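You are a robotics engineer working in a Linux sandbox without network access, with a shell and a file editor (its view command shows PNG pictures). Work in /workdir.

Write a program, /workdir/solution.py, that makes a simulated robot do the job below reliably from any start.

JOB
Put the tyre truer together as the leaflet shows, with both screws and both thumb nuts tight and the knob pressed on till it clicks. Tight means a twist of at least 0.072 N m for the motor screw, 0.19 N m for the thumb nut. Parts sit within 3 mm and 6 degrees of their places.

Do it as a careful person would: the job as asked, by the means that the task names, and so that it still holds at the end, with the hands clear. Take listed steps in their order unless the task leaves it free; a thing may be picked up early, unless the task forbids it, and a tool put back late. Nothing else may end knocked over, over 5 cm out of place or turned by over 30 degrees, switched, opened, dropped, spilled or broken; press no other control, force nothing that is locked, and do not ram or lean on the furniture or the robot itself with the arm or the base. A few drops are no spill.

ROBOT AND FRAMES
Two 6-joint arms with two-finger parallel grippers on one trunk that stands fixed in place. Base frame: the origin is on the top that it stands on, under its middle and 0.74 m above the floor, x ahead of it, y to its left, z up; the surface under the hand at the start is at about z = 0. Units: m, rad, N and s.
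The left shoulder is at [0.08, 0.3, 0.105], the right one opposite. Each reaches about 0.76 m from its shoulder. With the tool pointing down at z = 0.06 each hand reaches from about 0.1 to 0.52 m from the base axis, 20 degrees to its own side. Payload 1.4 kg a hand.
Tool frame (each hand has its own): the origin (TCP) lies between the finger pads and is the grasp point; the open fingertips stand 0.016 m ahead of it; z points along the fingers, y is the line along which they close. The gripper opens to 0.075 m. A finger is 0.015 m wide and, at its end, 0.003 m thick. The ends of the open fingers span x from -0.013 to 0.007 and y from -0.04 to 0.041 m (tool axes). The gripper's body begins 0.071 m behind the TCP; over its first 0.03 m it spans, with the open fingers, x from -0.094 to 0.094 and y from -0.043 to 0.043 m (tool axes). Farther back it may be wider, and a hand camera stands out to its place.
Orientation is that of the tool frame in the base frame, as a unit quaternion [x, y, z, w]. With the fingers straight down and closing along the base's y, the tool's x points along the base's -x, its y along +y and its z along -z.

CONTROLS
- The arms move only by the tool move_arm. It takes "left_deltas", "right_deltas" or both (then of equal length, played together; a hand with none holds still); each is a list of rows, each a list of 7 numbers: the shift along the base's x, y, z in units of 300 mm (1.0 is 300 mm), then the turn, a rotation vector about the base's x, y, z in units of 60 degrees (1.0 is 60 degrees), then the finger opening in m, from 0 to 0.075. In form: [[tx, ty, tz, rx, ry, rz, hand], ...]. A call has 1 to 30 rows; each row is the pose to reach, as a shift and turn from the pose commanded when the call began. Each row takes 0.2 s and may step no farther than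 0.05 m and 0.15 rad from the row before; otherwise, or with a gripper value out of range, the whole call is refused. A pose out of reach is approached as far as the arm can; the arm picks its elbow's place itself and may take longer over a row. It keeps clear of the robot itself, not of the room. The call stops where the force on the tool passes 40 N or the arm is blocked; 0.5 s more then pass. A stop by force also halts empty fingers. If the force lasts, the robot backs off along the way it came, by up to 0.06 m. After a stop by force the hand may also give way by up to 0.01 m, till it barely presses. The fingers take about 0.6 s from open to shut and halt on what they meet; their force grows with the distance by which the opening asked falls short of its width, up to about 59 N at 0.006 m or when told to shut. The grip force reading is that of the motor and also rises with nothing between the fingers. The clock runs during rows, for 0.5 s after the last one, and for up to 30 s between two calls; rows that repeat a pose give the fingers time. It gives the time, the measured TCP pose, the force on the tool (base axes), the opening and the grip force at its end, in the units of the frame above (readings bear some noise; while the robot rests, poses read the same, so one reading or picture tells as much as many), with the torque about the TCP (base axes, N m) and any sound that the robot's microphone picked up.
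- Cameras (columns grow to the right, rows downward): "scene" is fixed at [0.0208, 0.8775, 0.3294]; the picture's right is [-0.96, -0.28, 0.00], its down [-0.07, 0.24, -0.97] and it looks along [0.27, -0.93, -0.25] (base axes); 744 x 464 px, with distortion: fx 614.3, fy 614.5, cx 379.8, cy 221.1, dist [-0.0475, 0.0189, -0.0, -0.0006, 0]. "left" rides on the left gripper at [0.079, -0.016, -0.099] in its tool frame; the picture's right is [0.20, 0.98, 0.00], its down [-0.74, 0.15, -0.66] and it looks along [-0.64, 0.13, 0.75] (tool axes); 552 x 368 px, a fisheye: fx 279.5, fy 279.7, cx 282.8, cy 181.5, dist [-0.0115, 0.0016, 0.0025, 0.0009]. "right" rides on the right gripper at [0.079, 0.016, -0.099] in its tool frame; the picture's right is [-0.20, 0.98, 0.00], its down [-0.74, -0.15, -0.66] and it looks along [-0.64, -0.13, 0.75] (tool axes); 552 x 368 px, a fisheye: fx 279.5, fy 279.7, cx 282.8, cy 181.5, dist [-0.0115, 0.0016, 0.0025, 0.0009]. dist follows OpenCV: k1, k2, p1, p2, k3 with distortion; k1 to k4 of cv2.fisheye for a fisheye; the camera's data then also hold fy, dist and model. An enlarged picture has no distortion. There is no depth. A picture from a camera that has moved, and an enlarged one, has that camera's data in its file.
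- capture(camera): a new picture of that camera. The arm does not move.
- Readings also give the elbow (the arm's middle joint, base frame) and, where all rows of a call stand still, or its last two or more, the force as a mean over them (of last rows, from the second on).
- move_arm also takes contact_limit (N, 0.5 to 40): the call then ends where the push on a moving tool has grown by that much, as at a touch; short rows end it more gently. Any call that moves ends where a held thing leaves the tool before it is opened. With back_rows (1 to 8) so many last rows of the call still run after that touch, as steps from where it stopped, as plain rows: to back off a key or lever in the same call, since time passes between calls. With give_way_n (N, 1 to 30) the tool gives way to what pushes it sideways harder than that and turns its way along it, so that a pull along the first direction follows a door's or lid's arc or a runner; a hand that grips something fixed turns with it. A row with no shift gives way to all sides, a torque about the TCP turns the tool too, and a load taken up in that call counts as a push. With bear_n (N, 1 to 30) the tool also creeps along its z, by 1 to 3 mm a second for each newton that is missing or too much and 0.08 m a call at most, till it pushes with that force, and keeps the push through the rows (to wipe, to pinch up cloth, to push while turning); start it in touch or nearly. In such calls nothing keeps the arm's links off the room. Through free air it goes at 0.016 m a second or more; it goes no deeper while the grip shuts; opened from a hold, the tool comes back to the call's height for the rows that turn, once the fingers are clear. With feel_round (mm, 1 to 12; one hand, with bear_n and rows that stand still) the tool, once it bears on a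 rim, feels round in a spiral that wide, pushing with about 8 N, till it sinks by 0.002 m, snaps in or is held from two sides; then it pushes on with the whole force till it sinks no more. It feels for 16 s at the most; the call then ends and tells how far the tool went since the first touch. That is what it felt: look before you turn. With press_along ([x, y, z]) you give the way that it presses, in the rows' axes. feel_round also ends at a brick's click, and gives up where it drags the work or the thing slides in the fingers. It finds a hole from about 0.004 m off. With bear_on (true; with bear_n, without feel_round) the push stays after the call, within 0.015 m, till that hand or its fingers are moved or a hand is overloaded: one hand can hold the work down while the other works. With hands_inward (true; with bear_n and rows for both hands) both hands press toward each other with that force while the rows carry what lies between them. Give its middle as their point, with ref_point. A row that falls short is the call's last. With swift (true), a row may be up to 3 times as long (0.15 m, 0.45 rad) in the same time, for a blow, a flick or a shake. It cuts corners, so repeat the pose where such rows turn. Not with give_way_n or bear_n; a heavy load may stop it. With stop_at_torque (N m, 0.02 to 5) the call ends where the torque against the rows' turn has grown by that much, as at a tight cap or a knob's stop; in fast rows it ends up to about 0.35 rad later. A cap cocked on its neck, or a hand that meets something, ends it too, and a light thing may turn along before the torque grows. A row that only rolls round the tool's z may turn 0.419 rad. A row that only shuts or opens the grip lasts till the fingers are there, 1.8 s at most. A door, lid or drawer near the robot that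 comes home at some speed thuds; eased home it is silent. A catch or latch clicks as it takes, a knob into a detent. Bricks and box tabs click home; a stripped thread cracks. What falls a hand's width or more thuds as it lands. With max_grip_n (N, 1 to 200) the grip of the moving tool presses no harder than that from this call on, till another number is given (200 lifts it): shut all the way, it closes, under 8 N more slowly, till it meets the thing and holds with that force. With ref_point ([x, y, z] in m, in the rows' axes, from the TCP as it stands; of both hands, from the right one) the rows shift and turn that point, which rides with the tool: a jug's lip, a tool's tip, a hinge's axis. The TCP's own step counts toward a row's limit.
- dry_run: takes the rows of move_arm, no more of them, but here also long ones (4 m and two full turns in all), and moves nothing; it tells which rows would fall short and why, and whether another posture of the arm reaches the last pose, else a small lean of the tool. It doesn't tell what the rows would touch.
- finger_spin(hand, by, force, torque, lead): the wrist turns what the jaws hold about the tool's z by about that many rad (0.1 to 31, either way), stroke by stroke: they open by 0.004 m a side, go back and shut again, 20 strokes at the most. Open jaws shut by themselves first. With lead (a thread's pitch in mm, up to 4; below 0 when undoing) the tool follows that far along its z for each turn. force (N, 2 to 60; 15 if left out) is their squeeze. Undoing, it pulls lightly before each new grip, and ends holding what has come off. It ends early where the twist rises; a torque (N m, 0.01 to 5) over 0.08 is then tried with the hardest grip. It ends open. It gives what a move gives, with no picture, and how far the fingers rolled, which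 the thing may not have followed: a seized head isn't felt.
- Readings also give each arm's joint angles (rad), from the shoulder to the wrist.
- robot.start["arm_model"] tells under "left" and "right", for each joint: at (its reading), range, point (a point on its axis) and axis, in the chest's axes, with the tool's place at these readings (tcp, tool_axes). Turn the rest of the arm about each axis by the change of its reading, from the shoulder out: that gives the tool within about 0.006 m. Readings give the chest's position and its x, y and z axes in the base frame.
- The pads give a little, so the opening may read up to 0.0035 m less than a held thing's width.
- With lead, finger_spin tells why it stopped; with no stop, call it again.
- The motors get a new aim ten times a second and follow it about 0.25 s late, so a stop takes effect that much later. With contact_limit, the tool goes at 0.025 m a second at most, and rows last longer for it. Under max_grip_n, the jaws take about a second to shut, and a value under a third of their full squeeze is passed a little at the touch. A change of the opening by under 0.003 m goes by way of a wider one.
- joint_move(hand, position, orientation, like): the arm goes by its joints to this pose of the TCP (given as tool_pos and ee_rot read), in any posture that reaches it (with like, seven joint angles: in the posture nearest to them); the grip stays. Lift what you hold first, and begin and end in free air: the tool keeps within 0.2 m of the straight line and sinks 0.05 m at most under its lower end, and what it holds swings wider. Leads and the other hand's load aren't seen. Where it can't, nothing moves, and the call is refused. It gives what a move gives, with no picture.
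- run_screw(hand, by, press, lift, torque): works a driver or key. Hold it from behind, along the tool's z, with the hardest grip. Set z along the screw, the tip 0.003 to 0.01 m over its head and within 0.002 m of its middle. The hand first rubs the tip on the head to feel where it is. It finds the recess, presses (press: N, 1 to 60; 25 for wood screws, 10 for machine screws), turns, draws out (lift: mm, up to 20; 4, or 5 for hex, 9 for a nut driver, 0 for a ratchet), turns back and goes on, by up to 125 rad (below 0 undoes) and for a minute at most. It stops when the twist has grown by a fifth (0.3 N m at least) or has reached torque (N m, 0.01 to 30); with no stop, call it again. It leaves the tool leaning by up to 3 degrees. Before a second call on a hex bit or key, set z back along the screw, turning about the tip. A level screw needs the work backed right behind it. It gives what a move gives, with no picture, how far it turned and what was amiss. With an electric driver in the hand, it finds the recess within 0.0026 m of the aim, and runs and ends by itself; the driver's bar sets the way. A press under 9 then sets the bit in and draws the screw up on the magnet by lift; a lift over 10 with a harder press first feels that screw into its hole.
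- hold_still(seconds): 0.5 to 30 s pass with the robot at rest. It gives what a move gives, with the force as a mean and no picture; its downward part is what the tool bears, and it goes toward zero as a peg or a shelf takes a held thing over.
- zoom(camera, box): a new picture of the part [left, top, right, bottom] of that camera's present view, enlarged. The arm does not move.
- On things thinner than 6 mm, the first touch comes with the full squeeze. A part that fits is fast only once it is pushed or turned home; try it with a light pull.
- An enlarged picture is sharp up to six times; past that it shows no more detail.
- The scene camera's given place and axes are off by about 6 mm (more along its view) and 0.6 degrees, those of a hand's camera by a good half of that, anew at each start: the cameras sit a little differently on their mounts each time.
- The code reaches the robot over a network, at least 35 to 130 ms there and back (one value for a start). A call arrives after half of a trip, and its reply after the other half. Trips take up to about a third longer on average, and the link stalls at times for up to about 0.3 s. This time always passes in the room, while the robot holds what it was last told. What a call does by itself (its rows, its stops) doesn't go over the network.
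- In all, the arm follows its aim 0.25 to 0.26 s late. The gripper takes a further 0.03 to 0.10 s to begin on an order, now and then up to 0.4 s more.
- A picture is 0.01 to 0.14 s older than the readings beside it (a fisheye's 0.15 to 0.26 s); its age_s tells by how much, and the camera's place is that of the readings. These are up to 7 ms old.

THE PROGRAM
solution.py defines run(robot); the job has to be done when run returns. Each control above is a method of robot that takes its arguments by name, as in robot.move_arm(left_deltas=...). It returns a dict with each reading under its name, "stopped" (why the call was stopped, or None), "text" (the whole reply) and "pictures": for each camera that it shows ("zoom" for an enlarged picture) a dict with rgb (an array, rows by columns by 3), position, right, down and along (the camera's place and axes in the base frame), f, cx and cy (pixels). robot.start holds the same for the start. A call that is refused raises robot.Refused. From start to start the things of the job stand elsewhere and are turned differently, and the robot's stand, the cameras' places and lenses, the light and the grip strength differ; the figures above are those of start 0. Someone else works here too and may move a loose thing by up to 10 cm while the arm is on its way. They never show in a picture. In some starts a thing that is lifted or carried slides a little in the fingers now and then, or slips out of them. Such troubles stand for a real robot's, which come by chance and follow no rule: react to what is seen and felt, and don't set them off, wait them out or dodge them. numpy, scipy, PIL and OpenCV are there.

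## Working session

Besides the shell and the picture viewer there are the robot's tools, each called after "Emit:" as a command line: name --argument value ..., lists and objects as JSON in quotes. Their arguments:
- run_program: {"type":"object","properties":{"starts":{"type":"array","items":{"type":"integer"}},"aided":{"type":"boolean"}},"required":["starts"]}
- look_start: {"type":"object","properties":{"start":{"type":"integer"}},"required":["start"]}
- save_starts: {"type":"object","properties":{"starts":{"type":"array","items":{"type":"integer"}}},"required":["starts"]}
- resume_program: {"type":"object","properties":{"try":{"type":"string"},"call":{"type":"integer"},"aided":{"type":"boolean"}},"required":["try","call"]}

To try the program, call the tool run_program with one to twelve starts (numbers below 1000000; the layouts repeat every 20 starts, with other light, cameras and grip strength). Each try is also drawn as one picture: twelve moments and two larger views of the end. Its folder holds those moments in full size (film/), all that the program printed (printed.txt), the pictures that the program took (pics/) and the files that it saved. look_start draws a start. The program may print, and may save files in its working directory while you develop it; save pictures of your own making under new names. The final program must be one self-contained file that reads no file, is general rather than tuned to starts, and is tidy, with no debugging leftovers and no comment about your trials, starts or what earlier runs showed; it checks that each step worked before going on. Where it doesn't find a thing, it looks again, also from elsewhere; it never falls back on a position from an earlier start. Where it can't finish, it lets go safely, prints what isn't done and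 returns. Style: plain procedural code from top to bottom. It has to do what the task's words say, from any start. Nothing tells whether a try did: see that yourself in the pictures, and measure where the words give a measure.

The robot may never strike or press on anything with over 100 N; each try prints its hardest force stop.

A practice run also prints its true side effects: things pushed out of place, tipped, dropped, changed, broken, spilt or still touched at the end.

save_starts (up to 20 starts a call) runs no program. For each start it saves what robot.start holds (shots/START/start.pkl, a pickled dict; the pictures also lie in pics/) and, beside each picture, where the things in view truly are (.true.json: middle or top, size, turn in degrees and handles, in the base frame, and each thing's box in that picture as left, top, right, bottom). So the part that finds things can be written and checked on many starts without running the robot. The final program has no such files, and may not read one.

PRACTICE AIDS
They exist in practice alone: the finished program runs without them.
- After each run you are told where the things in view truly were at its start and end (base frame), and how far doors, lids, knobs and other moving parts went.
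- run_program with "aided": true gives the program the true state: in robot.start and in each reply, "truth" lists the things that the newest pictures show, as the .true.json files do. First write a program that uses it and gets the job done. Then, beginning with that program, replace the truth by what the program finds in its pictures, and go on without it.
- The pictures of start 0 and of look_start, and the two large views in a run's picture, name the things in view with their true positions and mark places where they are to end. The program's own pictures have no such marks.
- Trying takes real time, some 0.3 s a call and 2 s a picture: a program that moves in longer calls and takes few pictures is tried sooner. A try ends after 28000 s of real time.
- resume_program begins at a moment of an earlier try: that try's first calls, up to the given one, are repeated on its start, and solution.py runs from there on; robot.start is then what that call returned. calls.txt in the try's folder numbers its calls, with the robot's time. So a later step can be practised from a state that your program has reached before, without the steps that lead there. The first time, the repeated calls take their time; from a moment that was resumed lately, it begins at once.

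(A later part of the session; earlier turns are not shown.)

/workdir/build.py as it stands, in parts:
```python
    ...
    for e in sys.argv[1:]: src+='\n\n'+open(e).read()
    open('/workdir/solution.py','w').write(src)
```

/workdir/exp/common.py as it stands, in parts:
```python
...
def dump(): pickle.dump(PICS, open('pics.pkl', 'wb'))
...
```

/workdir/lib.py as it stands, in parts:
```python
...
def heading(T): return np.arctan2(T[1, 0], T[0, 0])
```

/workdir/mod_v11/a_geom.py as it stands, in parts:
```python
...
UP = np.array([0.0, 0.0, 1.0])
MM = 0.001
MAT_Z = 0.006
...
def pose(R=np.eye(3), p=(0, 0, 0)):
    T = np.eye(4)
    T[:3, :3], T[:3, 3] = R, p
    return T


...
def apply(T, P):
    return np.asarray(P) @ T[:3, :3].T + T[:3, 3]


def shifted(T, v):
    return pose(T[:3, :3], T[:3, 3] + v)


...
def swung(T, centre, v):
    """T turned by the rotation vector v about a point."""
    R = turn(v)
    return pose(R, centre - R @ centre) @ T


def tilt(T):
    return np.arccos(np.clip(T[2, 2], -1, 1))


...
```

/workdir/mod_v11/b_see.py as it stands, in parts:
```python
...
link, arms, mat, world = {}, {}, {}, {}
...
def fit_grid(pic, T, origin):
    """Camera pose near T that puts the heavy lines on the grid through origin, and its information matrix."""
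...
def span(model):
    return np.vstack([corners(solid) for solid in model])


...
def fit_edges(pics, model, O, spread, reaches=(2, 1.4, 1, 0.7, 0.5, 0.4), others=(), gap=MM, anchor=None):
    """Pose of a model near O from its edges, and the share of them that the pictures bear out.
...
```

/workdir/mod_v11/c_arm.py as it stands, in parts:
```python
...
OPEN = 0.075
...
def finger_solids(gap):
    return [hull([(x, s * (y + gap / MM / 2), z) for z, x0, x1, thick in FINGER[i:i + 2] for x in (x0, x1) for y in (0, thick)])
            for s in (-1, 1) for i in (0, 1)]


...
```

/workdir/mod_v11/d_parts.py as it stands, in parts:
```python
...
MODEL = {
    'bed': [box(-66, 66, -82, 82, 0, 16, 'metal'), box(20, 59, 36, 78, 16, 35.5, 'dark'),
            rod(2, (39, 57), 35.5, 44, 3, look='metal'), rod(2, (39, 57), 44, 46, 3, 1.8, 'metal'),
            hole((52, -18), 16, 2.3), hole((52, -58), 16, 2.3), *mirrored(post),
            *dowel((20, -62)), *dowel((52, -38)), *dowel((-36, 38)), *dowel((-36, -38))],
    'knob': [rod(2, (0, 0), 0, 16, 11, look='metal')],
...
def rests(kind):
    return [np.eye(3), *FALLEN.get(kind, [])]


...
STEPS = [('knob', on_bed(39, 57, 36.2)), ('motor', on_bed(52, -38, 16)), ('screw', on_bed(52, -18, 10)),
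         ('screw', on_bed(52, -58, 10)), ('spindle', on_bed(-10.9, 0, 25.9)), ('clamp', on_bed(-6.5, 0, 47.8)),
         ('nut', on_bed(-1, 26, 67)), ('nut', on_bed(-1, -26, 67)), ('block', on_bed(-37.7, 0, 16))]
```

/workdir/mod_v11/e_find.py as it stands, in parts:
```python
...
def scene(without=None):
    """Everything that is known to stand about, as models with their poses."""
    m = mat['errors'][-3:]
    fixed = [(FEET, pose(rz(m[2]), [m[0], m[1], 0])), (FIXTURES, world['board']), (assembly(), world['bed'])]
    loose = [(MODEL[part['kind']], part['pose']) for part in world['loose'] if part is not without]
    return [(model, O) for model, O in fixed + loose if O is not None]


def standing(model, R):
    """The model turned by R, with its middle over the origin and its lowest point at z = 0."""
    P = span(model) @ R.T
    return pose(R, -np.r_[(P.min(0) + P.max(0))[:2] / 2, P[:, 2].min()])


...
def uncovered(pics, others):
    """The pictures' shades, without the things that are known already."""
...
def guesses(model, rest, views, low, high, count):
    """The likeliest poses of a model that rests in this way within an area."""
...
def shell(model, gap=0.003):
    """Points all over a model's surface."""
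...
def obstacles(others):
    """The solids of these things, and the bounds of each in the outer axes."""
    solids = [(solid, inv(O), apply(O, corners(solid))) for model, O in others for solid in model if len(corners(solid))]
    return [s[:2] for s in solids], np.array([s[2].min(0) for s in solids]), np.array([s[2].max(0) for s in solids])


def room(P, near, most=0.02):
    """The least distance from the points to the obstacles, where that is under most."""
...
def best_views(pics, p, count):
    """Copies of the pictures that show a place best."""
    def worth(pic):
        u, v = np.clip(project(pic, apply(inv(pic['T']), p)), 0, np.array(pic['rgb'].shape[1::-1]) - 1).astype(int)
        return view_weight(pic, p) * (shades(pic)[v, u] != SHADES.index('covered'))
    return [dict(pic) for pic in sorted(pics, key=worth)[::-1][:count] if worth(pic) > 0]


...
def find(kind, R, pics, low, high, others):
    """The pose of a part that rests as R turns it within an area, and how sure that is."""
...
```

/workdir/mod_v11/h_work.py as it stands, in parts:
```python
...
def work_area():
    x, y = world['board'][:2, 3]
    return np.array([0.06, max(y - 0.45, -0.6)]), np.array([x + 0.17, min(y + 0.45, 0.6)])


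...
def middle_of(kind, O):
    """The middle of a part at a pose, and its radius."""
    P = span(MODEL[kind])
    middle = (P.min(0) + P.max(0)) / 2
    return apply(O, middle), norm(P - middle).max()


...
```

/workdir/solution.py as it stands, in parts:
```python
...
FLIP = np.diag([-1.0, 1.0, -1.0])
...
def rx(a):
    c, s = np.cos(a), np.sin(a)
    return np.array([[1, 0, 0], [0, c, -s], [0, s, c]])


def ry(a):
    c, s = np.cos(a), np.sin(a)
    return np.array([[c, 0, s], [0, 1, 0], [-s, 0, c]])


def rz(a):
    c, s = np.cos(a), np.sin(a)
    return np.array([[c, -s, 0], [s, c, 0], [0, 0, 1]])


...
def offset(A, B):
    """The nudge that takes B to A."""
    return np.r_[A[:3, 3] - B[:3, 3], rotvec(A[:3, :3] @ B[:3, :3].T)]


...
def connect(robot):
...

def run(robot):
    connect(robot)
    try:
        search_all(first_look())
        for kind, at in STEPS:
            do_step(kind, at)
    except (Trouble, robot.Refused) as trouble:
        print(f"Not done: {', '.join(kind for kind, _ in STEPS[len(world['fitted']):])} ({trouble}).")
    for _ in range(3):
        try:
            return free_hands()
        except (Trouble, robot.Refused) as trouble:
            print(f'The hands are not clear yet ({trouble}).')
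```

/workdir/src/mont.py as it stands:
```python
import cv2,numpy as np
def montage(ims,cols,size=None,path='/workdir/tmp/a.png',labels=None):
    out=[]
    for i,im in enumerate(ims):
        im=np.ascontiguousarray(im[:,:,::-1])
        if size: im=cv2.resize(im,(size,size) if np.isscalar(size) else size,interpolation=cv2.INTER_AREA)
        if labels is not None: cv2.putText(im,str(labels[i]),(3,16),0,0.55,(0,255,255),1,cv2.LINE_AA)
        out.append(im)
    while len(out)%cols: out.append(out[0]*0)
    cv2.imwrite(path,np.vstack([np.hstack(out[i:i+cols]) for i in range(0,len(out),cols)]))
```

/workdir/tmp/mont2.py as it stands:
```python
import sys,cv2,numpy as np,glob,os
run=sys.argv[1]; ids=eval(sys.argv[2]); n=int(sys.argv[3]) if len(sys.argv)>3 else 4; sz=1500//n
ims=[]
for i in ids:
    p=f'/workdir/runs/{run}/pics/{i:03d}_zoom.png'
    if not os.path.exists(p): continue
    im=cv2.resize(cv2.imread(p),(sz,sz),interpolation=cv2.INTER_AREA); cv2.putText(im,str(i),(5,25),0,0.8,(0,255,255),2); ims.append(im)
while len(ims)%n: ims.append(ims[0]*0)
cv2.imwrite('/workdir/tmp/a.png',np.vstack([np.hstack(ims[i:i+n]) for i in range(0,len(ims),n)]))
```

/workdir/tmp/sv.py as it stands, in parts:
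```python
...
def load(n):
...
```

```bash
cd /workdir; sed -n 804,992p solution.py; cat tmp/m153.py; cat tmp/pl.py; ls runs/057_start161/pics | head -150 | grep png | tr '\n' ' '; sed -n 130,200p runs/057_start161/calls.txt | tr '\n' ';'; grep -n "^def search_edges" -A28 solution.py; grep -n "^def fix(" -A40 solution.py
```

```text
# ---------------------------------------------------------------- finding the parts

# Log of red over green, of blue over green and of brightness, each against the mat's; then their spreads.
LOOKS = {'mat': (0.02, 0.01, -0.05, 0.09, 0.05, 0.45), 'wood': (0.69, -0.05, 0.05, 0.055, 0.05, 0.4),
         'metal': (0.48, 0.19, 0.15, 0.08, 0.07, 0.45), 'dark': (0.44, 0.21, -0.95, 0.14, 0.08, 0.4),
         'brass': (0.6, -0.27, -0.05, 0.07, 0.08, 0.6), 'yellow': (0.65, -0.65, 0.25, 0.08, 0.15, 0.4),
         'orange': (0.88, -0.29, -0.1, 0.06, 0.07, 0.4), 'red': (1.55, 0.1, -0.9, 0.25, 0.12, 0.7)}
SHADES = [*LOOKS, 'other', 'covered']
ALIKE = [{'metal', 'dark'}, {'brass', 'yellow'}, {'brass', 'metal'}]
BODY = [box(-94, 9, -62, 62, -108, -55), box(-94, -25, -50, 50, -170, -108)]


def credit(expected, seen):
    """What a pixel says for a spot of a part; 'mat' stands for the ground round it."""
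    if seen in ('mat', 'wood'):
        return 1.0 if expected == 'mat' else -1.0
    return 0.0 if seen == 'covered' else 1.0 if seen == expected else 0.3 if {seen, expected} in ALIKE else -0.3


CREDIT = np.array([[credit(expected, seen) for seen in SHADES] for expected in SHADES], np.float32)


def own_hand(pic):
    """Where the picture shows its own gripper."""
    img = np.zeros(pic['rgb'].shape[:2], np.uint8)
    paint(img, pic, pic['fingers'] + BODY, tool_of(pic), 1, 0.003)
    return img > 0


def shades(pic):
    """Each pixel's place in SHADES."""
    if 'shades' not in pic:
        f, covered = np.log(cv2.GaussianBlur(pic['rgb'].astype(np.float32), (0, 0), 0.6) + 6), own_hand(pic)
        green = (mat_mask(pic) > 0) & ~covered
        if green.sum() > 3000 or 'green' not in arms[pic['hand']]:
            arms[pic['hand']]['green'] = np.median(f[green | ~green.any()][::7], 0)
        f -= arms[pic['hand']]['green']
        channels, least = (f[..., 0] - f[..., 1], f[..., 2] - f[..., 1], f[..., 1]), np.full(covered.shape, 14, np.float32)
        pic['shades'] = np.full(covered.shape, SHADES.index('other'), np.uint8)
        for i, look in enumerate(LOOKS.values()):
            d = sum(((c - mean) / spread) ** 2 for c, mean, spread in zip(channels, look[:3], look[3:]))
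            pic['shades'][d < least], least = i, np.minimum(d, least)
        covered[[0, -1]] = covered[:, [0, -1]] = True
        pic['shades'][covered] = SHADES.index('covered')
    return pic['shades']


def board_centre(pics):
    """The crossing of the grid about which the board's outline holds the most mat."""
    corner, size = np.array([-0.1, -0.85]), (90, 170)
    votes = sum(top_view(p, ((mat_mask(p) - 0.3) * ~own_hand(p)).astype(np.float32), p['T'], corner, size, 0.01) for p in pics)
    spots = corner + 0.01 * np.stack(np.indices(size), -1)
    centres = mat['origin'] + GRID * np.array([(i, j) for i in range(3, 12) for j in range(-6, 7)])
    return max(centres, key=lambda c: np.clip(votes, -0.5, 1)[(np.abs(spots - c) < BOARD - 0.005).all(-1)].sum())


def off_board(P):
    return (np.abs(P[..., :2] - world['board'][:2, 3]) - BOARD).max(-1)


def ground(P):
    return MAT_Z if world['board'] is None else np.where(off_board(P) < 0, MAT_Z, 0.0)


def assembly():
    return MODEL['bed'] + [solid for kind, at in world['fitted'] for solid in moved(MODEL[kind], at)]


def model_of(kind):
    return assembly() if kind == 'bed' else MODEL[kind]


def scene(without=None):
    """Everything that is known to stand about, as models with their poses."""
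    m = mat['errors'][-3:]
    fixed = [(FEET, pose(rz(m[2]), [m[0], m[1], 0])), (FIXTURES, world['board']), (assembly(), world['bed'])]
    loose = [(MODEL[part['kind']], part['pose']) for part in world['loose'] if part is not without]
    return [(model, O) for model, O in fixed + loose if O is not None]


def standing(model, R):
    """The model turned by R, with its middle over the origin and its lowest point at z = 0."""
    P = span(model) @ R.T
    return pose(R, -np.r_[(P.min(0) + P.max(0))[:2] / 2, P[:, 2].min()])


def template(model, rest):
    """Spots on the top of a resting model and round it, the look of each, and their spacing."""
    P = apply(rest, span(model))
    cell = np.sqrt(np.prod(np.ptp(P[:, :2], axis=0)) / 110)
    half = (P[:, :2].max(0) / cell).astype(int) + 4
    spots = (np.stack(np.indices(2 * half + 1), -1) - half).reshape(-1, 2) * cell
    eye = np.array([0, 0, 3.0])
    D = np.c_[spots, np.zeros(len(spots))] - eye
    depth = np.array([entry(s, apply(inv(rest), eye), D @ rest[:3, :3], -0.3 * MM) for s in model])
    hit = np.isfinite(depth.min(0))
    top = eye + D[hit] * depth.min(0)[hit, None]
    looks = [model[i]['look'] for i in depth.argmin(0)[hit]]
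    apart = norm(spots[:, None] - top[:, :2])
    ring = np.nonzero(np.abs(apart.min(1) - 1.5 * MM - 1.5 * cell) < 0.5 * cell)[0]
    P = np.vstack([top, np.c_[spots[ring], top[apart[ring].argmin(1), 2]]])
    return P, np.array([SHADES.index(look if look in LOOKS else 'other') for look in looks + ['mat'] * len(ring)]), cell


def view_weight(pic, P):
    """How well the picture shows these places from above."""
    v = pic['T'][:3, 3] - P
    steep = v[..., 2] / norm(v)
    shown = inside(pic, project(pic, apply(inv(pic['T']), P)), 0) & (steep > 0.45)
    return shown * steep ** 3 * np.minimum(pic['f'] / norm(v) / 1200, 2)


def agreement(views, P, table, R, places):
    """Mean credit of the spots P, turned by R, at each of many places."""
    total, seen = np.zeros(len(places)), np.full(len(places), 0.05 * len(P))
    for pic, shade in views:
        w = view_weight(pic, places)
        k = np.nonzero(w)[0]
        if len(k):
            C = inv(pic['T']).astype(np.float32)
            Q = apply(C, places[k]).astype(np.float32)[:, None] + (P @ (C[:3, :3] @ R).T).astype(np.float32)
            scale = np.float32(pic['f']) / np.maximum(Q[..., 2], np.float32(MM))
            u, v = [np.clip(Q[..., i] * scale + np.float32(c + 0.5), 0, shade.shape[1 - i] - 1).astype(np.int32)
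                    for i, c in enumerate((pic['cx'], pic['cy']))]
            found = shade[v, u]
            total[k] += w[k] * table[np.arange(len(P)), found].sum(1)
            shown = (found != SHADES.index('covered')).mean(1)
            seen[k] += w[k] * len(P) * np.sqrt(shown)
    return total / seen


def uncovered(pics, others):
    """The pictures' shades, without the things that are known already."""
    views = [(pic, shades(pic).copy()) for pic in pics]
    for pic, shade in views:
        for model, O in others:
            paint(shade, pic, model, O, SHADES.index('covered'), 0.002)
    return views


def lattice(low, high, step):
    return np.stack(np.meshgrid(*[np.arange(a, b + 1e-9, step) for a, b in zip(low, high)]), -1).reshape(-1, 2)


def guesses(model, rest, views, low, high, count):
    """The likeliest poses of a model that rests in this way within an area."""
    P, looks, cell = template(model, rest)
    table, step = CREDIT[looks], max(cell, 0.002)
    is_round = all(s['kind'] == 'hole' or (s['kind'] == 'rod' and s['axis'] == 2) for s in model) and abs(rest[2, 2]) > 0.9
    places = lattice(low, high, step)
    places = np.c_[places, ground(places)]
    middle = P[norm(P[:, :2]).argmin()][None]
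    places = places[agreement(views, middle, np.where(CREDIT[:1] > 0, -1, CREDIT[:1] < 0), np.eye(3), places) > 0.2]
    yaws = np.zeros(1) if is_round else np.arange(30) * np.pi / 15
    if not len(places):
        return []
    score, found = np.array([agreement(views, P[::2], table[::2], rz(yaw), places) for yaw in yaws]), []
    while len(found) < count and score.max() > 0.05:
        i, k = np.unravel_index(score.argmax(), score.shape)
        score[np.ix_(np.cos(yaws - yaws[i]) > 0.5, norm(places - places[k]) < 4 * step)] = -1
        near = lattice(places[k, :2] - step, places[k, :2] + step, step / 3)
        near, turns = np.c_[near, ground(near)], yaws[i] + (yaws[:1] if is_round else np.linspace(-0.15, 0.15, 7))
        fine = np.array([agreement(views, P, table, rz(yaw), near) for yaw in turns])
        i, k = np.unravel_index(fine.argmax(), fine.shape)
        found.append((fine.max(), pose(rz(turns[i]), near[k]) @ rest))
    return found


def shell(model, gap=0.003):
    """Points all over a model's surface."""
    P = []
    for solid in [s for s in model if s['kind'] in ('box', 'rod')]:
        C = corners(solid)
        if solid['kind'] == 'box':
            steps = [np.linspace(a, b, int((b - a) / gap) + 2) for a, b in zip(solid['lo'], solid['hi'])]
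            Q = np.stack(np.meshgrid(*steps), -1).reshape(-1, 3)
            P.append(Q[distance(solid, Q) > -1e-6])
        else:
            P += [C[:16] + u * (C[16:] - C[:16]) for u in np.linspace(0, 1, int(np.ptp(solid['a']) / gap) + 2)]
            P += [(end + end.mean(0)) / 2 for end in (C[:16], C[16:])]
    return np.vstack(P)


def grounded(model, O):
    """The pose moved up or down until the model touches the ground."""
    P = apply(O, shell(model))
    return shifted(O, UP * (ground(P) - P[:, 2]).max())


from sv import *
import glob,os
s=pickle.load(open('/workdir/data/sv/state0.pkl','rb'));arms.update(s['arms']);mat.update(s['mat'])
# stable faces
for kind,com in (('motor',(-12,-25,19)),('block',(0,1,20)),('clamp',(0,0,12))):
    P=shell(MODEL[kind],0.002); H=ConvexHull(P); c=np.array(com)*MM; seen=[]
    for eq,tri in zip(H.equations,H.simplices):
        n=eq[:3]; q=c-n*(n@c+eq[3]); A=P[tri]
        w=np.linalg.lstsq(np.vstack([A.T,np.ones(3)*.03]),np.r_[q,.03],rcond=None)[0]
        if w.min()>-1e-6: print(kind,'up',-n,'height',-(n@c+eq[3])*1e3)
run='053_start153'
def rd(n,h):
    j=json.load(open(f'/workdir/runs/{run}/pics/{n}_zoom.json'));u,_,v=np.linalg.svd(np.array([j['right'],j['down'],j['along']]).T)
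    return dict(rgb=cv2.imread(f'/workdir/runs/{run}/pics/{n}_zoom.png')[...,::-1].copy(),f=j['f'],cx=j['cx'],cy=j['cy'],T=pose(u@v,j['position']),hand=h,fingers=finger_solids(OPEN))
ims=[]
for n,h in ((184,'left'),(186,'left'),(188,'left'),(211,'right'),(213,'right'),(215,'right')):
    w=rd(n,h); f=fit_grid(w,w['T'],np.array([0.32,-0.075])); print(n,bool(f), w['T'][:3,3], f[0][:3,3] if f else None)
from sv import *
def info(h,T): 
    return f'l{np.degrees(np.arccos(-T[2,2])):.0f}'
def setup(n):
    s=pickle.load(open(f'/workdir/data/sv/state{n}.pkl','rb'));arms.update(s['arms']);mat.update(s['mat'])
    if n in(4,8,13):mat['errors']*=0
    world.update(pickle.load(open(f'/workdir/data/sv/world{n}.pkl','rb')),failed=[])
    if n in (4,8):
        s=pickle.load(open(f'/workdir/runs/033_start{n+20}/survey.pkl','rb'));arms.update(s['arms']);mat.update(s['mat']);world.update(s['world'])
    sc=[p for p in world['loose'] if p['kind']=='screw']
    if len(sc)>2:world['loose']=[p for p in world['loose'] if p is not sc[2]]
if __name__=='__main__':
  for n in eval(sys.argv[1]):
    setup(n)
    t0=time.time();line=f'{n:2d}'
    for kind,at in STEPS:
        part=[p for p in world['loose'] if p['kind']==kind][0];seat=world['bed']@at;line+=f' |{kind[:2]}'
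        for k in range(3):
            try:h,i,take,put,S=plan(part,seat)
            except Trouble: line+=f' NONE at {part["pose"][:3,3]}';break
            line+=f' {h[0]}{i} {take[0]:.1f}>{put[0]:.1f}'+(' '+info(h,seat@put[1]) if S is None and kind=='screw' else '')
            if S is None:break
            part['pose']=S
        world['loose']=[p for p in world['loose'] if p is not part]
        if kind in STROKE:
            r=plan_strokes(kind,seat,obstacles(scene()));line+=f' S{r[0][0]}{np.degrees(r[2]):.0f}' if r else ' NO STROKE'
        world['fitted'].append((kind,at))
    print(line,f'{time.time()-t0:.0f}s',flush=True)
000_left.png 000_right.png 000_scene.png 004_zoom.png 005_zoom.png 008_zoom.png 011_zoom.png 013_zoom.png 014_zoom.png 016_zoom.png 020_zoom.png 022_zoom.png 023_zoom.png 026_zoom.png 028_zoom.png 031_zoom.png 032_zoom.png 034_zoom.png 038_zoom.png 039_zoom.png 041_zoom.png 044_zoom.png 046_zoom.png 047_zoom.png 049_zoom.png 053_zoom.png 055_zoom.png 056_zoom.png 059_zoom.png 061_zoom.png 064_zoom.png 065_zoom.png 067_zoom.png 072_zoom.png 073_zoom.png 075_zoom.png 078_zoom.png 079_zoom.png 081_zoom.png 082_zoom.png 085_zoom.png 086_zoom.png 088_zoom.png 091_zoom.png 092_zoom.png 093_zoom.png 095_zoom.png 096_zoom.png 098_zoom.png 099_zoom.png 106_zoom.png 107_zoom.png 111_zoom.png 112_zoom.png 115_zoom.png 117_zoom.png 118_zoom.png 120_zoom.png 122_zoom.png 124_zoom.png 125_zoom.png 127_zoom.png 128_zoom.png 131_zoom.png 132_zoom.png 134_zoom.png 136_zoom.png 143_zoom.png 144_zoom.png 146_zoom.png 148_zoom.png 149_zoom.png 152_zoom.png 153_zoom.png 159_zoom.png 130 185.1 s zoom;131 190.1 s move_arm;132 191.6 s move_arm;133 194.6 s move_arm;134 197.8 s move_arm;135 197.9 s zoom;136 199.8 s move_arm;137 199.9 s zoom;138 203.0 s move_arm;139 203.1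 s zoom;140 204.2 s move_arm;141 204.2 s zoom;142 206.1 s move_arm;143 206.2 s zoom;144 211.4 s move_arm;145 211.5 s zoom;146 213.4 s move_arm;147 213.5 s zoom;148 215.6 s move_arm;149 215.7 s zoom;150 217.7 s move_arm;151 217.8 s zoom;152 220.8 s move_arm;153 220.9 s zoom;154 223.4 s move_arm;155 223.5 s zoom;156 226.4 s move_arm;157 229.0 s move_arm;158 229.1 s zoom;159 231.0 s move_arm;160 231.1 s zoom;161 234.0 s move_arm;162 234.1 s zoom;163 235.9 s move_arm;164 236.0 s zoom;165 238.1 s move_arm;166 238.2 s zoom;167 244.9 s move_arm;168 246.9 s move_arm;169 247.0 s zoom;170 248.9 s move_arm;171 249.0 s zoom;172 251.1 s move_arm;173 251.2 s zoom;174 253.3 s move_arm;175 253.4 s zoom;176 256.3 s move_arm;177 256.4 s zoom;178 258.9 s move_arm;179 259.0 s zoom;180 262.3 s move_arm;181 294.0 s move_arm;182 294.1 s zoom;183 296.0 s move_arm;184 296.1 s zoom;185 299.4 s move_arm;186 299.5 s zoom;187 300.6 s move_arm;188 300.7 s zoom;189 302.6 s move_arm;190 302.7 s zoom;191 308.4 s move_arm;192 308.5 s zoom;193 310.4 s move_arm;194 310.5 s zoom;195 312.6 s move_arm;196 312.7 s zoom;197 315.6 s move_arm;198 315.7 s zoom;199 318.6 s move_arm;200 318.7 s zoom;471:def search_edges(pics, model, poses, others=(), gap=MM, blur=0.4):
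472-    """Of many poses close together, the one whose outline lies best on the pictures' edges."""
473-    stack, score = np.array(poses), np.zeros(len(poses))
474-    middle = poses[np.argmin(norm(stack[:, :3, 3] - stack[:, :3, 3].mean(0)))]
475-    for pic in pics:
476-        P, tangent = seen_edges(pic, model, middle, others, gap)
477-        if len(P) < 4:
478-            continue
479-        M = inv(pic['T']) @ middle
480-        normal = image_normals(pic, apply(M, P), tangent @ M[:3, :3].T)[1]
481-        width = max(blur * MM * pic['f'] / np.median(apply(M, P)[:, 2]), 1.0)
482-        img = cv2.GaussianBlur(tone(pic), (0, 0), 0.6 * width)
483-        M = inv(pic['T']) @ stack
484-        uv = project(pic, P @ M[:, :3, :3].transpose(0, 2, 1) + M[:, None, :3, 3])
485-        contrast = norm(sample(img, uv + width * normal) - sample(img, uv - width * normal))
486-        score += (np.sqrt(np.minimum(contrast, 0.3)) * inside(pic, uv, width + 1)).sum(1)
487-    return poses[int(score.argmax())]
488-
489-
490-# ---------------------------------------------------------------- the arms and where they truly are
491-
492-OPEN = 0.075
493-FISHEYE_SIZE = (552, 368)
494-# Errors of one arm: joint offsets, joint sag per N m, shift and turn of its foot, shift and turn of its tool.
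495-ARM_SPREAD = np.r_[[0.03] * 6, 0.004, 0.008, 0.02, 0.02, [0.003] * 3, [0.004] * 3, [0.002] * 3, [0.008] * 3]
496-MAT_SPREAD = np.array([0.025, 0.025, 0.03])
497-FIX_NOISE = np.diag(np.repeat([0.6 * MM, 0.002], 3) ** 2)
498-TIP_LINES = [((5.25, -0.05, 15.5), (-5.67, -0.2, 14.85)), ((-5.67, -0.2, 14.85), (-27.1, 0.35, -9)),
499-             ((6, 2.92, 14), (6, 7.09, -9)), ((5.25, 1.35, 16.5), (5.25, 2.55, 16.4))]
650:def fix(hand):
651-    """A wide picture, with the camera's pose measured on the mat's grid where enough of that shows."""
652-    pic = zoom(hand, (0, -0.05), 0.8)
653-    found = fit_grid(pic, pic['T'], np.zeros(2) if mat['origin'] is None else mat['origin'])
654-    pic['fixed'] = False
655-    if found:
656-        T, H = found
657-        if mat['origin'] is None:
658-            mat['origin'] = pic['T'][:2, 3] - T[:2, 3]
659-            T = shifted(T, np.r_[mat['origin'], 0])
660-        tool, lever = T @ inv(arms[hand]['mount']), np.eye(6)
661-        lever[:3, 3:] = np.cross(np.eye(3), T[:3, 3] - tool[:3, 3]).T
662-        pic['fixed'] = learn(hand, tool, lever.T @ H @ lever + np.eye(6))
663-    return place_picture(pic, hand)
664-
665-
666-def fingertip_offset(hand):
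667-    """How far the open fingertips are, in the hand's own picture, from where its mount puts them."""
668-    mount = arms[hand]['mount']
669-    tip = apply(inv(mount), [0, 0, 0.008])
670-    pic = dict(zoom(hand, tip[:2] / tip[2], 0.42), T=mount, fingers=[])
671-    model = [line(*[(x, s * (y + OPEN / MM / 2), z) for x, y, z in ends]) for s in (-1, 1) for ends in TIP_LINES]
672-    steps = np.arange(-10.5, 10.6, 0.75) * MM
673-    tries = [pose(p=mount[:3, :3] @ [x, y, z]) for x in steps for y in steps for z in steps[::2]]
674-    O = search_edges([pic], model, tries)
675-    O, _ = fit_edges([pic], model, O, [0.005] * 3 + [0] * 3, (0.8, 0.6, 0.4, 0.3), gap=0.5 * MM)
676-    return O[:3, 3]
677-
678-
679-def play(hand, aims, jaws=None, **options):
680-    """Run through commanded poses, one a row; False if that was cut short."""
681-    arm = arms[hand]
682-    arm.update(jaws=arm['jaws'] if jaws is None else float(np.clip(jaws, 0, OPEN)), parked=False)
683-    for first in range(0, len(aims), 30):
684-        part = aims[first:first + 30]
685-        rows = [[*map(float, offset(T, arm['aim']) / np.repeat([0.3, np.pi / 3], 3)), arm['jaws']] for T in part]
686-        reply = link['robot'].move_arm(**{hand + '_deltas': rows}, **options)
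687-        link.update(reply=reply, heard=link['heard'] + str(reply.get('heard') or ''))
688-        arm['aim'] = part[-1]
689-        if reply['stopped'] or any('out of reach' in key for key in reply):
690-            arm['aim'] = read_pose(hand)
```

```bash
cd /workdir/tmp && cat > ld161.py <<'E'
from sv import *
import glob,os
s=pickle.load(open('/workdir/data/sv/state0.pkl','rb'));arms.update(s['arms']);mat.update(s['mat'])
run='057_start161'
def rd(n,h):
    j=json.load(open(f'/workdir/runs/{run}/pics/{n:03d}_zoom.json'));u,_,v=np.linalg.svd(np.array([j['right'],j['down'],j['along']]).T)
    return dict(rgb=cv2.imread(f'/workdir/runs/{run}/pics/{n:03d}_zoom.png')[...,::-1].copy(),f=j['f'],cx=j['cx'],cy=j['cy'],T=pose(u@v,j['position']),hand=h,fingers=finger_solids(OPEN))
ids=[int(os.path.basename(p)[:3]) for p in sorted(glob.glob(f'/workdir/runs/{run}/pics/???_zoom.png'))]
ids=[i for i in ids if 128<=i<=205]
out=[]
for n in ids:
    w=rd(n,'left'); f=fit_grid(w,w['T'],np.array([0.32,-0.075])); print(n,round(w['f']),bool(f), w['T'][:3,3].round(3), f[0][:3,3].round(3) if f else None)
    if f: w['T']=f[0]; w['n']=n; out.append(w)
pickle.dump(out,open('p161.pkl','wb'))
print(ids)
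E
time python ld161.py; head -20 sv.py; python mont2.py 057_start161 'list(range(124,176))' 6
```

```text
128 524 False [0.34 0.12 0.14] None
131 278 True [ 0.11 -0.06  0.15] [ 0.11 -0.06  0.15]
132 516 True [ 0.11 -0.06  0.15] [ 0.11 -0.06  0.15]
134 278 True [ 0.11 -0.06  0.15] [ 0.11 -0.06  0.15]
136 278 True [ 0.11 -0.06  0.15] [ 0.11 -0.06  0.14]
143 278 True [ 0.13 -0.03  0.18] [ 0.13 -0.03  0.17]
144 640 True [ 0.13 -0.03  0.18] [ 0.13 -0.03  0.18]
146 278 True [ 0.13 -0.03  0.17] [ 0.13 -0.03  0.16]
148 278 True [ 0.13 -0.03  0.15] [ 0.13 -0.03  0.14]
149 537 True [ 0.13 -0.03  0.15] [ 0.13 -0.03  0.14]
152 278 True [ 0.13 -0.03  0.15] [ 0.13 -0.03  0.14]
153 537 True [ 0.13 -0.03  0.15] [ 0.13 -0.03  0.14]
159 278 True [0.25 0.27 0.27] [0.25 0.27 0.27]
161 278 True [0.35 0.25 0.25] [0.35 0.26 0.26]
163 278 True [0.36 0.25 0.26] [0.36 0.25 0.27]
165 278 True [0.35 0.25 0.26] [0.35 0.25 0.27]
167 278 True [0.24 0.25 0.26] [0.25 0.25 0.27]
170 278 True [0.25 0.34 0.27] [0.25 0.34 0.27]
172 278 True [0.24 0.32 0.27] [0.24 0.32 0.27]
174 278 True [0.23 0.2  0.27] [0.23 0.2  0.27]
176 278 True [0.27 0.09 0.28] [0.27 0.09 0.27]
178 278 True [0.32 0.11 0.26] [0.32 0.11 0.26]
181 278 True [0.33 0.12 0.25] [0.33 0.13 0.25]
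184 278 True [ 0.25 -0.26  0.27] [ 0.25 -0.26  0.26]
186 278 True [ 0.35 -0.25  0.25] [ 0.34 -0.25  0.25]
188 278 True [ 0.36 -0.27  0.27] [ 0.36 -0.27  0.27]
191 278 True [ 0.34 -0.4   0.26] [ 0.34 -0.39  0.26]
193 278 True [ 0.25 -0.32  0.27] [ 0.25 -0.32  0.27]
196 278 True [ 0.25 -0.33  0.27] [ 0.24 -0.34  0.27]
199 278 True [ 0.24 -0.32  0.27] [ 0.24 -0.32  0.26]
201 278 True [ 0.23 -0.2   0.27] [ 0.23 -0.2   0.27]
203 278 True [ 0.27 -0.09  0.27] [ 0.27 -0.09  0.27]
205 278 True [ 0.32 -0.11  0.26] [ 0.32 -0.11  0.25]
[128, 131, 132, 134, 136, 143, 144, 146, 148, 149, 152, 153, 159, 161, 163, 165, 167, 170, 172, 174, 176, 178, 181, 184, 186, 188, 191, 193, 196, 199, 201, 203, 205]
import sys;sys.path.insert(0,'/workdir');sys.path.insert(0,'/workdir/src')
from lib import *
import lib,pickle,json,time
from mont import montage
np.set_printoptions(precision=2, suppress=True, linewidth=200)
def load(n):
    L=pickle.load(open(f'/workdir/data/sv/{n}.pkl','rb'));s=pickle.load(open(f'/workdir/data/sv/state{n}.pkl','rb'))
    arms.update(s['arms']);mat.update(s['mat'])
    for h in SIDE:
        d=np.median([t[0] for t in arms[h]['tips']],0);arms[h]['mount']=shifted(arms[h]['mount'],-d)
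    F=finger_solids(OPEN)
    for p in L:
        p['fingers']=F
    world.update(board=pose(p=[*board_centre(L),MAT_Z]),bed=None,fitted=[],loose=[])
    return L
NAMES = {'truer motor': 'motor', 'wheel spindle': 'spindle', 'spindle clamp': 'clamp', 'abrasive block': 'block', 'motor screw': 'screw', 'thumb nut': 'nut', 'speed knob': 'knob', 'truer bed': 'bed','stubby screwdriver':'driver'}
def truth(n):
    T=json.load(open(f'/workdir/shots/{n}/pics/000_scene.true.json'))['things']
    b=np.array([t for t in T if t['name']=='truer work board'][0]['centre'][:2])
    sh=world['board'][:2,3]-b
real	0m5.668s
user	0m3.610s
sys	0m0.763s
```

View /workdir/tmp/a.png

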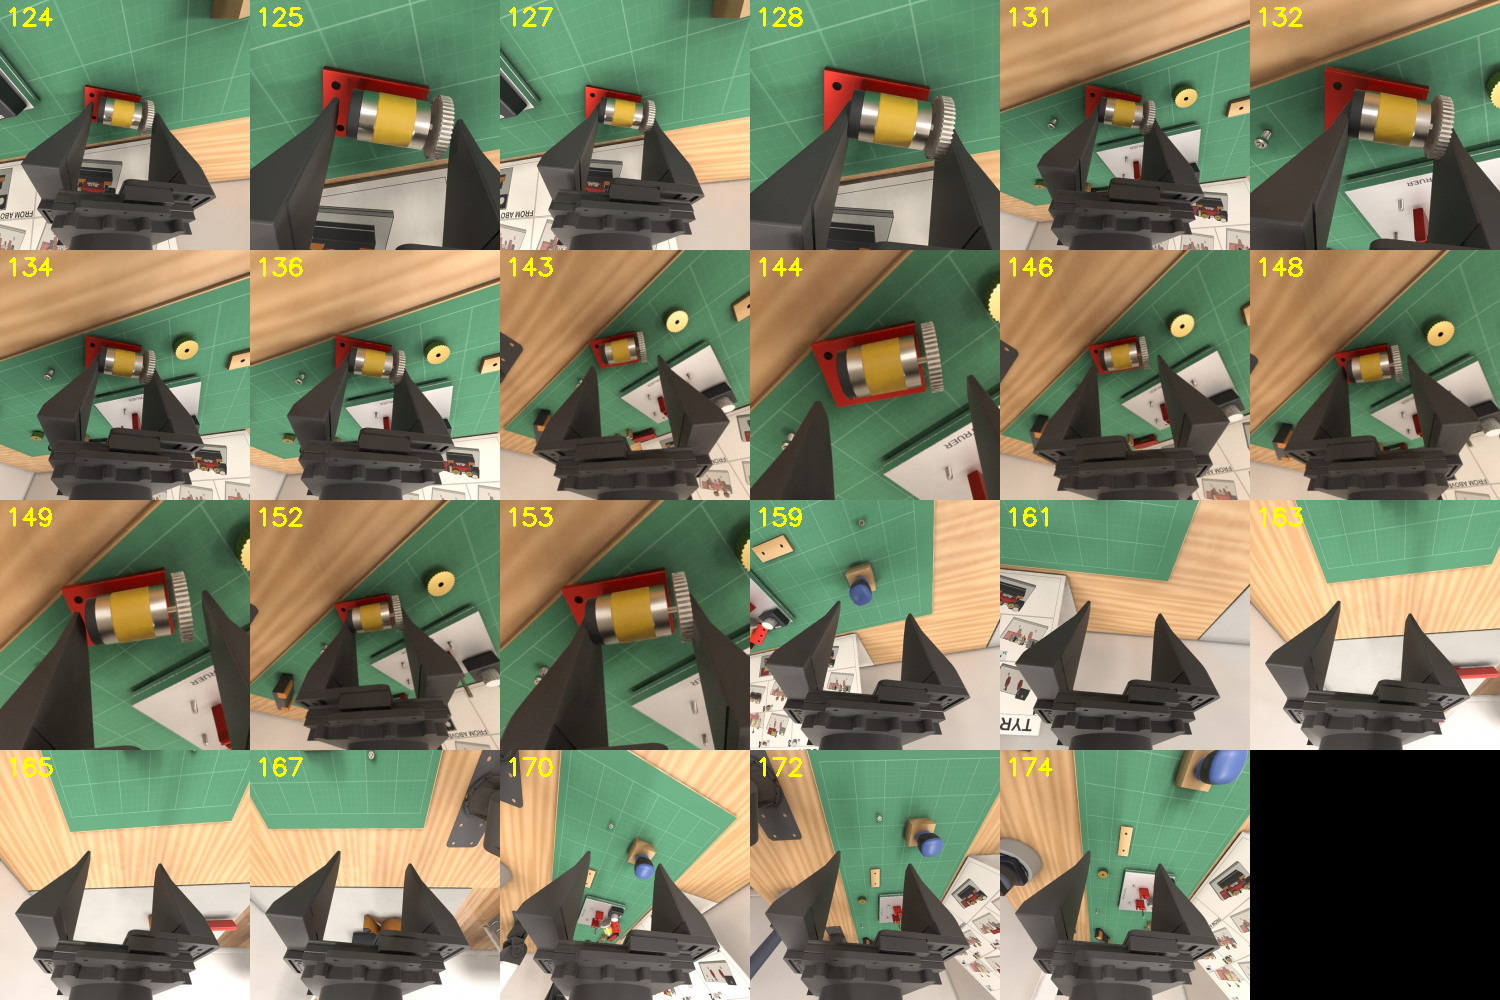

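```bash
cd /workdir/tmp && cat > f161.py <<'E'
from sv import *
s=pickle.load(open('/workdir/data/sv/state0.pkl','rb'));arms.update(s['arms']);mat.update(s['mat'])
pics=[p for p in pickle.load(open('p161.pkl','rb')) if p['n']>=159]
for p in pics: p['hand']='left' if p['n']<183 else 'right'
world.update(board=pose(p=[0.32,-0.075,MAT_Z]),bed=None,fitted=list(STEPS[:1]),loose=[],failed=[])
world['bed'],sure=find('bed',np.eye(3),pics,*work_area(),scene()); print(world['bed'][:3,3]*1e3,sure)
def find_on_bed(kind, pics):
    model, others, best = MODEL[kind], scene(), (None, 0.0)
    P = apply(world['bed'], span(MODEL['bed']))
    views = uncovered(pics, [(MODEL[k], world['bed'] @ at) for k, at in world['fitted']])
    for R in rests(kind):
      for h in (0.023,):
        for score, O in guesses(model, shifted(standing(model, R), UP * h), views, P[:, :2].min(0), P[:, :2].max(0), 3):
            m = middle_of(kind, O)[0]
            vs=best_views(pics, m, 4)
            for rv in ([0,0,0],[.25,0,0],[-.25,0,0],[0,.25,0],[0,-.25,0]):
                F, share = fit_edges(vs, model, swung(O,m,np.array(rv)), [0.004, 0.004, 0.004, 0.15, 0.15, 0.15], np.geomspace(6, 0.5, 15), others, 1.6*MM)
                print(round(tilt(pose(R)),1),round(score,2),m*1e3,rv,'->',middle_of(kind,F)[0]*1e3,round(np.degrees(heading(F))),F[:3,2],round(share,2),round(room(apply(F,shell(model)),obstacles(others))*1e3,1))
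t0=time.time();find_on_bed('motor',pics);print(time.time()-t0)
E
python f161.py; python mont2.py 057_start161 '[176,178,181,201,203,205]' 3
```

```text
[328.18 -74.72   6.  ] 0.6684557169365497
0.0 0.37 [378.74 -90.42  50.8 ] [0, 0, 0] -> [379.73 -92.12  49.93] -56 [-0.02  0.09  1.  ] 0.4 -1.0
0.0 0.37 [378.74 -90.42  50.8 ] [0.25, 0, 0] -> [378.46 -90.57  50.6 ] -53 [-0.03 -0.22  0.97] 0.27 -2.0
0.0 0.37 [378.74 -90.42  50.8 ] [-0.25, 0, 0] -> [381.17 -94.14  50.88] -54 [-0.16  0.27  0.95] 0.74 -1.1
0.0 0.37 [378.74 -90.42  50.8 ] [0, 0.25, 0] -> [378.26 -90.66  49.86] -56 [0.18 0.01 0.98] 0.31 -1.7
0.0 0.37 [378.74 -90.42  50.8 ] [0, -0.25, 0] -> [381.26 -93.62  51.68] -54 [-0.24  0.2   0.95] 0.69 -1.0
0.0 0.2 [ 390.8  -102.48   50.8 ] [0, 0, 0] -> [ 389.98 -102.45   50.71] -122 [0.02 0.02 1.  ] 0.22 -1.6
0.0 0.2 [ 390.8  -102.48   50.8 ] [0.25, 0, 0] -> [ 389.86 -101.76   50.19] -125 [-0.04 -0.25  0.97] 0.24 -3.6
0.0 0.2 [ 390.8  -102.48   50.8 ] [-0.25, 0, 0] -> [ 391.02 -102.44   51.28] -123 [0.01 0.15 0.99] 0.21 -0.2
0.0 0.2 [ 390.8  -102.48   50.8 ] [0, 0.25, 0] -> [ 389.92 -101.94   49.75] -121 [ 0.23 -0.    0.97] 0.22 -1.2
0.0 0.2 [ 390.8  -102.48   50.8 ] [0, -0.25, 0] -> [ 390.2  -102.77   50.85] -122 [-0.24 -0.04  0.97] 0.23 -2.3
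0.0 0.11 [368.68 -72.32  50.8 ] [0, 0, 0] -> [368.66 -74.03  50.92] -60 [ 0.   -0.05  1.  ] 0.26 -3.0
0.0 0.11 [368.68 -72.32  50.8 ] [0.25, 0, 0] -> [367.96 -72.54  51.24] -57 [ 0.   -0.24  0.97] 0.24 -3.3
0.0 0.11 [368.68 -72.32  50.8 ] [-0.25, 0, 0] -> [367.47 -71.6   51.45] -61 [-0.07  0.23  0.97] 0.31 -1.1
0.0 0.11 [368.68 -72.32  50.8 ] [0, 0.25, 0] -> [369.02 -72.05  50.49] -57 [ 0.22 -0.05  0.97] 0.26 -5.6
0.0 0.11 [368.68 -72.32  50.8 ] [0, -0.25, 0] -> [368.04 -72.23  49.84] -62 [-0.26 -0.05  0.96] 0.27 -3.7
1.5 0.25 [377.52 -96.43  54.91] [0, 0, 0] -> [376.92 -96.89  53.77] -55 [-0.81 -0.58  0.11] 0.23 -0.5
1.5 0.25 [377.52 -96.43  54.91] [0.25, 0, 0] -> [376.36 -97.67  55.82] -56 [-0.83 -0.56  0.03] 0.26 0.2
1.5 0.25 [377.52 -96.43  54.91] [-0.25, 0, 0] -> [377.45 -96.91  55.51] -56 [-0.83 -0.51  0.24] 0.27 1.6
1.5 0.25 [377.52 -96.43  54.91] [0, 0.25, 0] -> [378.09 -96.71  55.07] -57 [-0.78 -0.56  0.29] 0.24 -0.2
1.5 0.25 [377.52 -96.43  54.91] [0, -0.25, 0] -> [376.69 -98.39  54.45] -55 [-0.81 -0.58 -0.03] 0.29 -0.4
1.5 0.13 [ 364.56 -110.08   54.91] [0, 0, 0] -> [ 364.06 -110.25   55.1 ] -157 [-0.39  0.92  0.09] 0.28 -0.5
1.5 0.13 [ 364.56 -110.08   54.91] [0.25, 0, 0] -> [ 365.35 -110.34   54.31] -155 [-0.45  0.85  0.28] 0.3 -2.0
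1.5 0.13 [ 364.56 -110.08   54.91] [-0.25, 0, 0] -> [ 364.28 -110.25   55.68] -157 [-0.39  0.91 -0.1 ] 0.25 1.8
1.5 0.13 [ 364.56 -110.08   54.91] [0, 0.25, 0] -> [ 364.77 -110.72   54.85] -153 [-0.39  0.89  0.23] 0.28 -0.6
1.5 0.13 [ 364.56 -110.08   54.91] [0, -0.25, 0] -> [ 365.43 -108.46   55.08] -156 [-0.41  0.91  0.03] 0.3 -2.3
1.5 0.1 [358.35 -40.99  54.91] [0, 0, 0] -> [358.12 -40.77  55.53] -67 [-0.91 -0.39  0.16] 0.17 -9.7
1.5 0.1 [358.35 -40.99  54.91] [0.25, 0, 0] -> [359.3  -41.33  56.32] -64 [-0.9  -0.44 -0.01] 0.19 -7.8
1.5 0.1 [358.35 -40.99  54.91] [-0.25, 0, 0] -> [358.75 -41.54  54.57] -65 [-0.9  -0.37  0.21] 0.19 -9.7
1.5 0.1 [358.35 -40.99  54.91] [0, 0.25, 0] -> [358.44 -41.06  54.66] -67 [-0.85 -0.4   0.35] 0.2 -9.7
1.5 0.1 [358.35 -40.99  54.91] [0, -0.25, 0] -> [358.88 -41.38  54.48] -64 [-0.89 -0.44 -0.07] 0.16 -8.7
11.98599123954773
```

View /workdir/tmp/a.png

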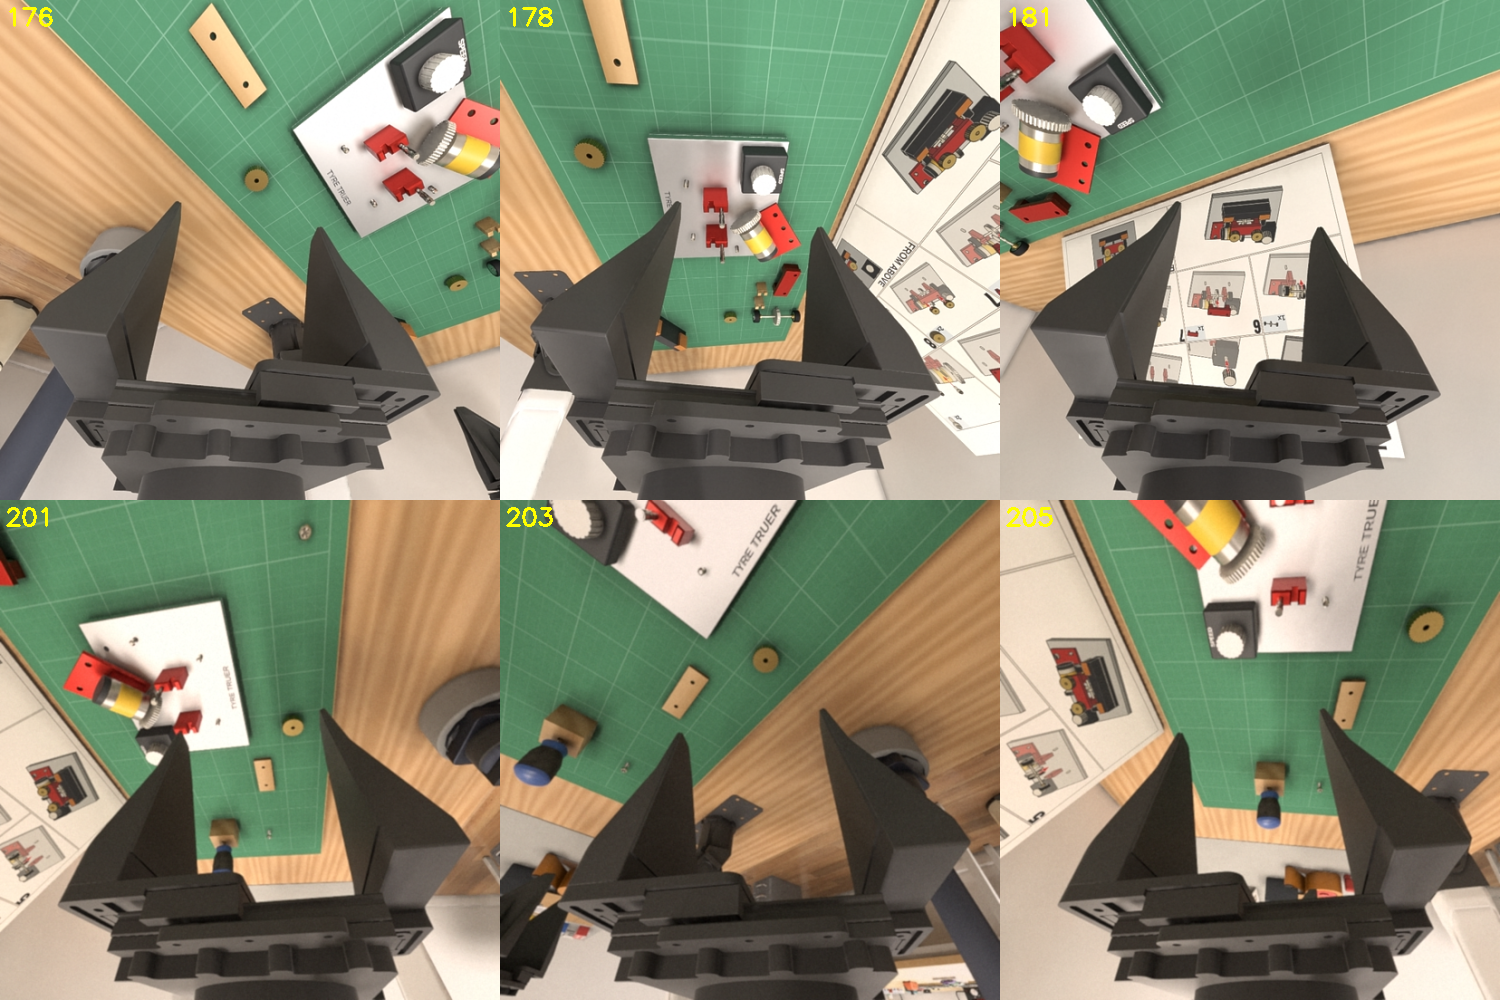

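```bash
cd /workdir && grep -n "^FEET" -A4 solution.py; grep -n "^def hand_pose" -A10 solution.py; grep -n "^def carry" -A24 solution.py; ls mod; cat tmp/ed.py; cat > exp/probe.py <<'E'
def run(robot):
    connect(robot)
    def ask(hand, T, label):
        row = [*map(float, offset(T, arms[hand]['aim']) / np.repeat([0.3, np.pi / 3], 3)), 0.04]
        try:
            r = robot.dry_run(**{hand + '_deltas': [row]})
            print(label, '|', r['text'][:230].replace('\n', ' '))
        except robot.Refused as e:
            print(label, 'refused', str(e)[:100])
    for r in (0.105, 0.115, 0.125):
        for z in (0.034, 0.07):
            for yaw in (np.pi / 2, -np.pi / 2):
                ask('right', pose(rz(yaw) @ FLIP, [0.08 + r, -0.3, z]), f'r{r} z{z} yaw{yaw:.1f}')
    for z in (0.034, 0.07, 0.1):
        ask('right', pose(ry(0.15) @ rz(np.pi / 2) @ FLIP, [0.185, -0.3, z]), f'roll z{z}')
    for yaw in (np.pi / 2, -np.pi / 2):
        ask('left', pose(rx(-0.6) @ rz(yaw) @ FLIP, [0.184, -0.283, 0.032]), f'left yaw{yaw:.1f}')
    raise SystemError('probe only')
E
python - <<'E'
s=open('/workdir/tmp/final_057.py').read()
open('/workdir/solution.py','w').write(s[:s.index('def run(robot)')]+open('/workdir/exp/probe.py').read())
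E
```

```text
786:FEET = [rod(2, (30, 0), 0, 70, 52), rod(2, (30, 0), 70, 500, 25), *mirrored(lambda s: [
787-    box(20, 100, 300 * s - 102, 300 * s + 102, 0, 8), rod(2, (60, 300 * s), 0, 60, 45), rod(2, (60, 300 * s), 60, 170, 68)])]
788-
789-
790-def rests(kind):
126:def hand_pose(p, yaw=0.0, lean=0.0, toward=0.0):
127-    """Fingers down at p, then tipped by lean so that they point along the bearing toward."""
128-    return pose(rz(toward) @ ry(-lean) @ rz(yaw - toward) @ FLIP, p)
129-
130-
131-def outward(hand, T):
132-    """The level direction from the shoulder to a pose."""
133-    d = (T[:3, 3] - shoulder(hand)) * [1, 1, 0]
134-    return d / norm(d)
135-
136-
1838:def carry(part, at):
1839-    """Take a part to its seat, or to a place on the mat where it can be taken better."""
1840-    kind, route = part['kind'], plan(part, world['bed'] @ at)
1841-    if not route:
1842-        return make_room(part)
1843-    hand, i, (_, G, opening), (_, H, _), stage = route
1844-    world['choice'] = kind, hand, i
1845-    if take(hand, part, GRASPS[kind][i]['width'], G, opening):
1846-        load = arms[hand]['load']
1847-        load['held'] = load['anchor'] = load['held'] @ G @ inv(H)
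1848-        if stage is not None:
1849-            set_down(hand, stage)
1850-        else:
1851-            put_in(hand, at)
1852-            world.update(placed=part, released=part)
1853-            part.update(hand=hand, grasp=H)
1854-    world['choice'] = None
1855-
1856-
1857-def is_seated(part, at):
1858-    """Look from above whether a part that needs no turning has gone all the way down."""
1859-    kind, hand = part['kind'], part['hand']
1860-    hover_over(hand, shifted(world['bed'] @ at @ part['grasp'], UP * FIT[kind][1] * MM), arms[hand]['jaws'])
1861-    height = height_over_seat(hand, part, at, -0.002, FIT[kind][0] * MM + 0.002)
1862-    return height < 0.0025 and (kind != 'knob' or clicked())
a_geom.py
b_see.py
c_arm.py
d_parts.py
e_find.py
f_plan.py
g_move.py
h_work.py
import glob
def sub(a,b):
    hits=[f for f in glob.glob('/workdir/mod/*.py') if a in open(f).read()]
    assert len(hits)==1 and open(hits[0]).read().count(a)==1,(hits,a)
    s=open(hits[0]).read(); open(hits[0],'w').write(s.replace(a,b))
```

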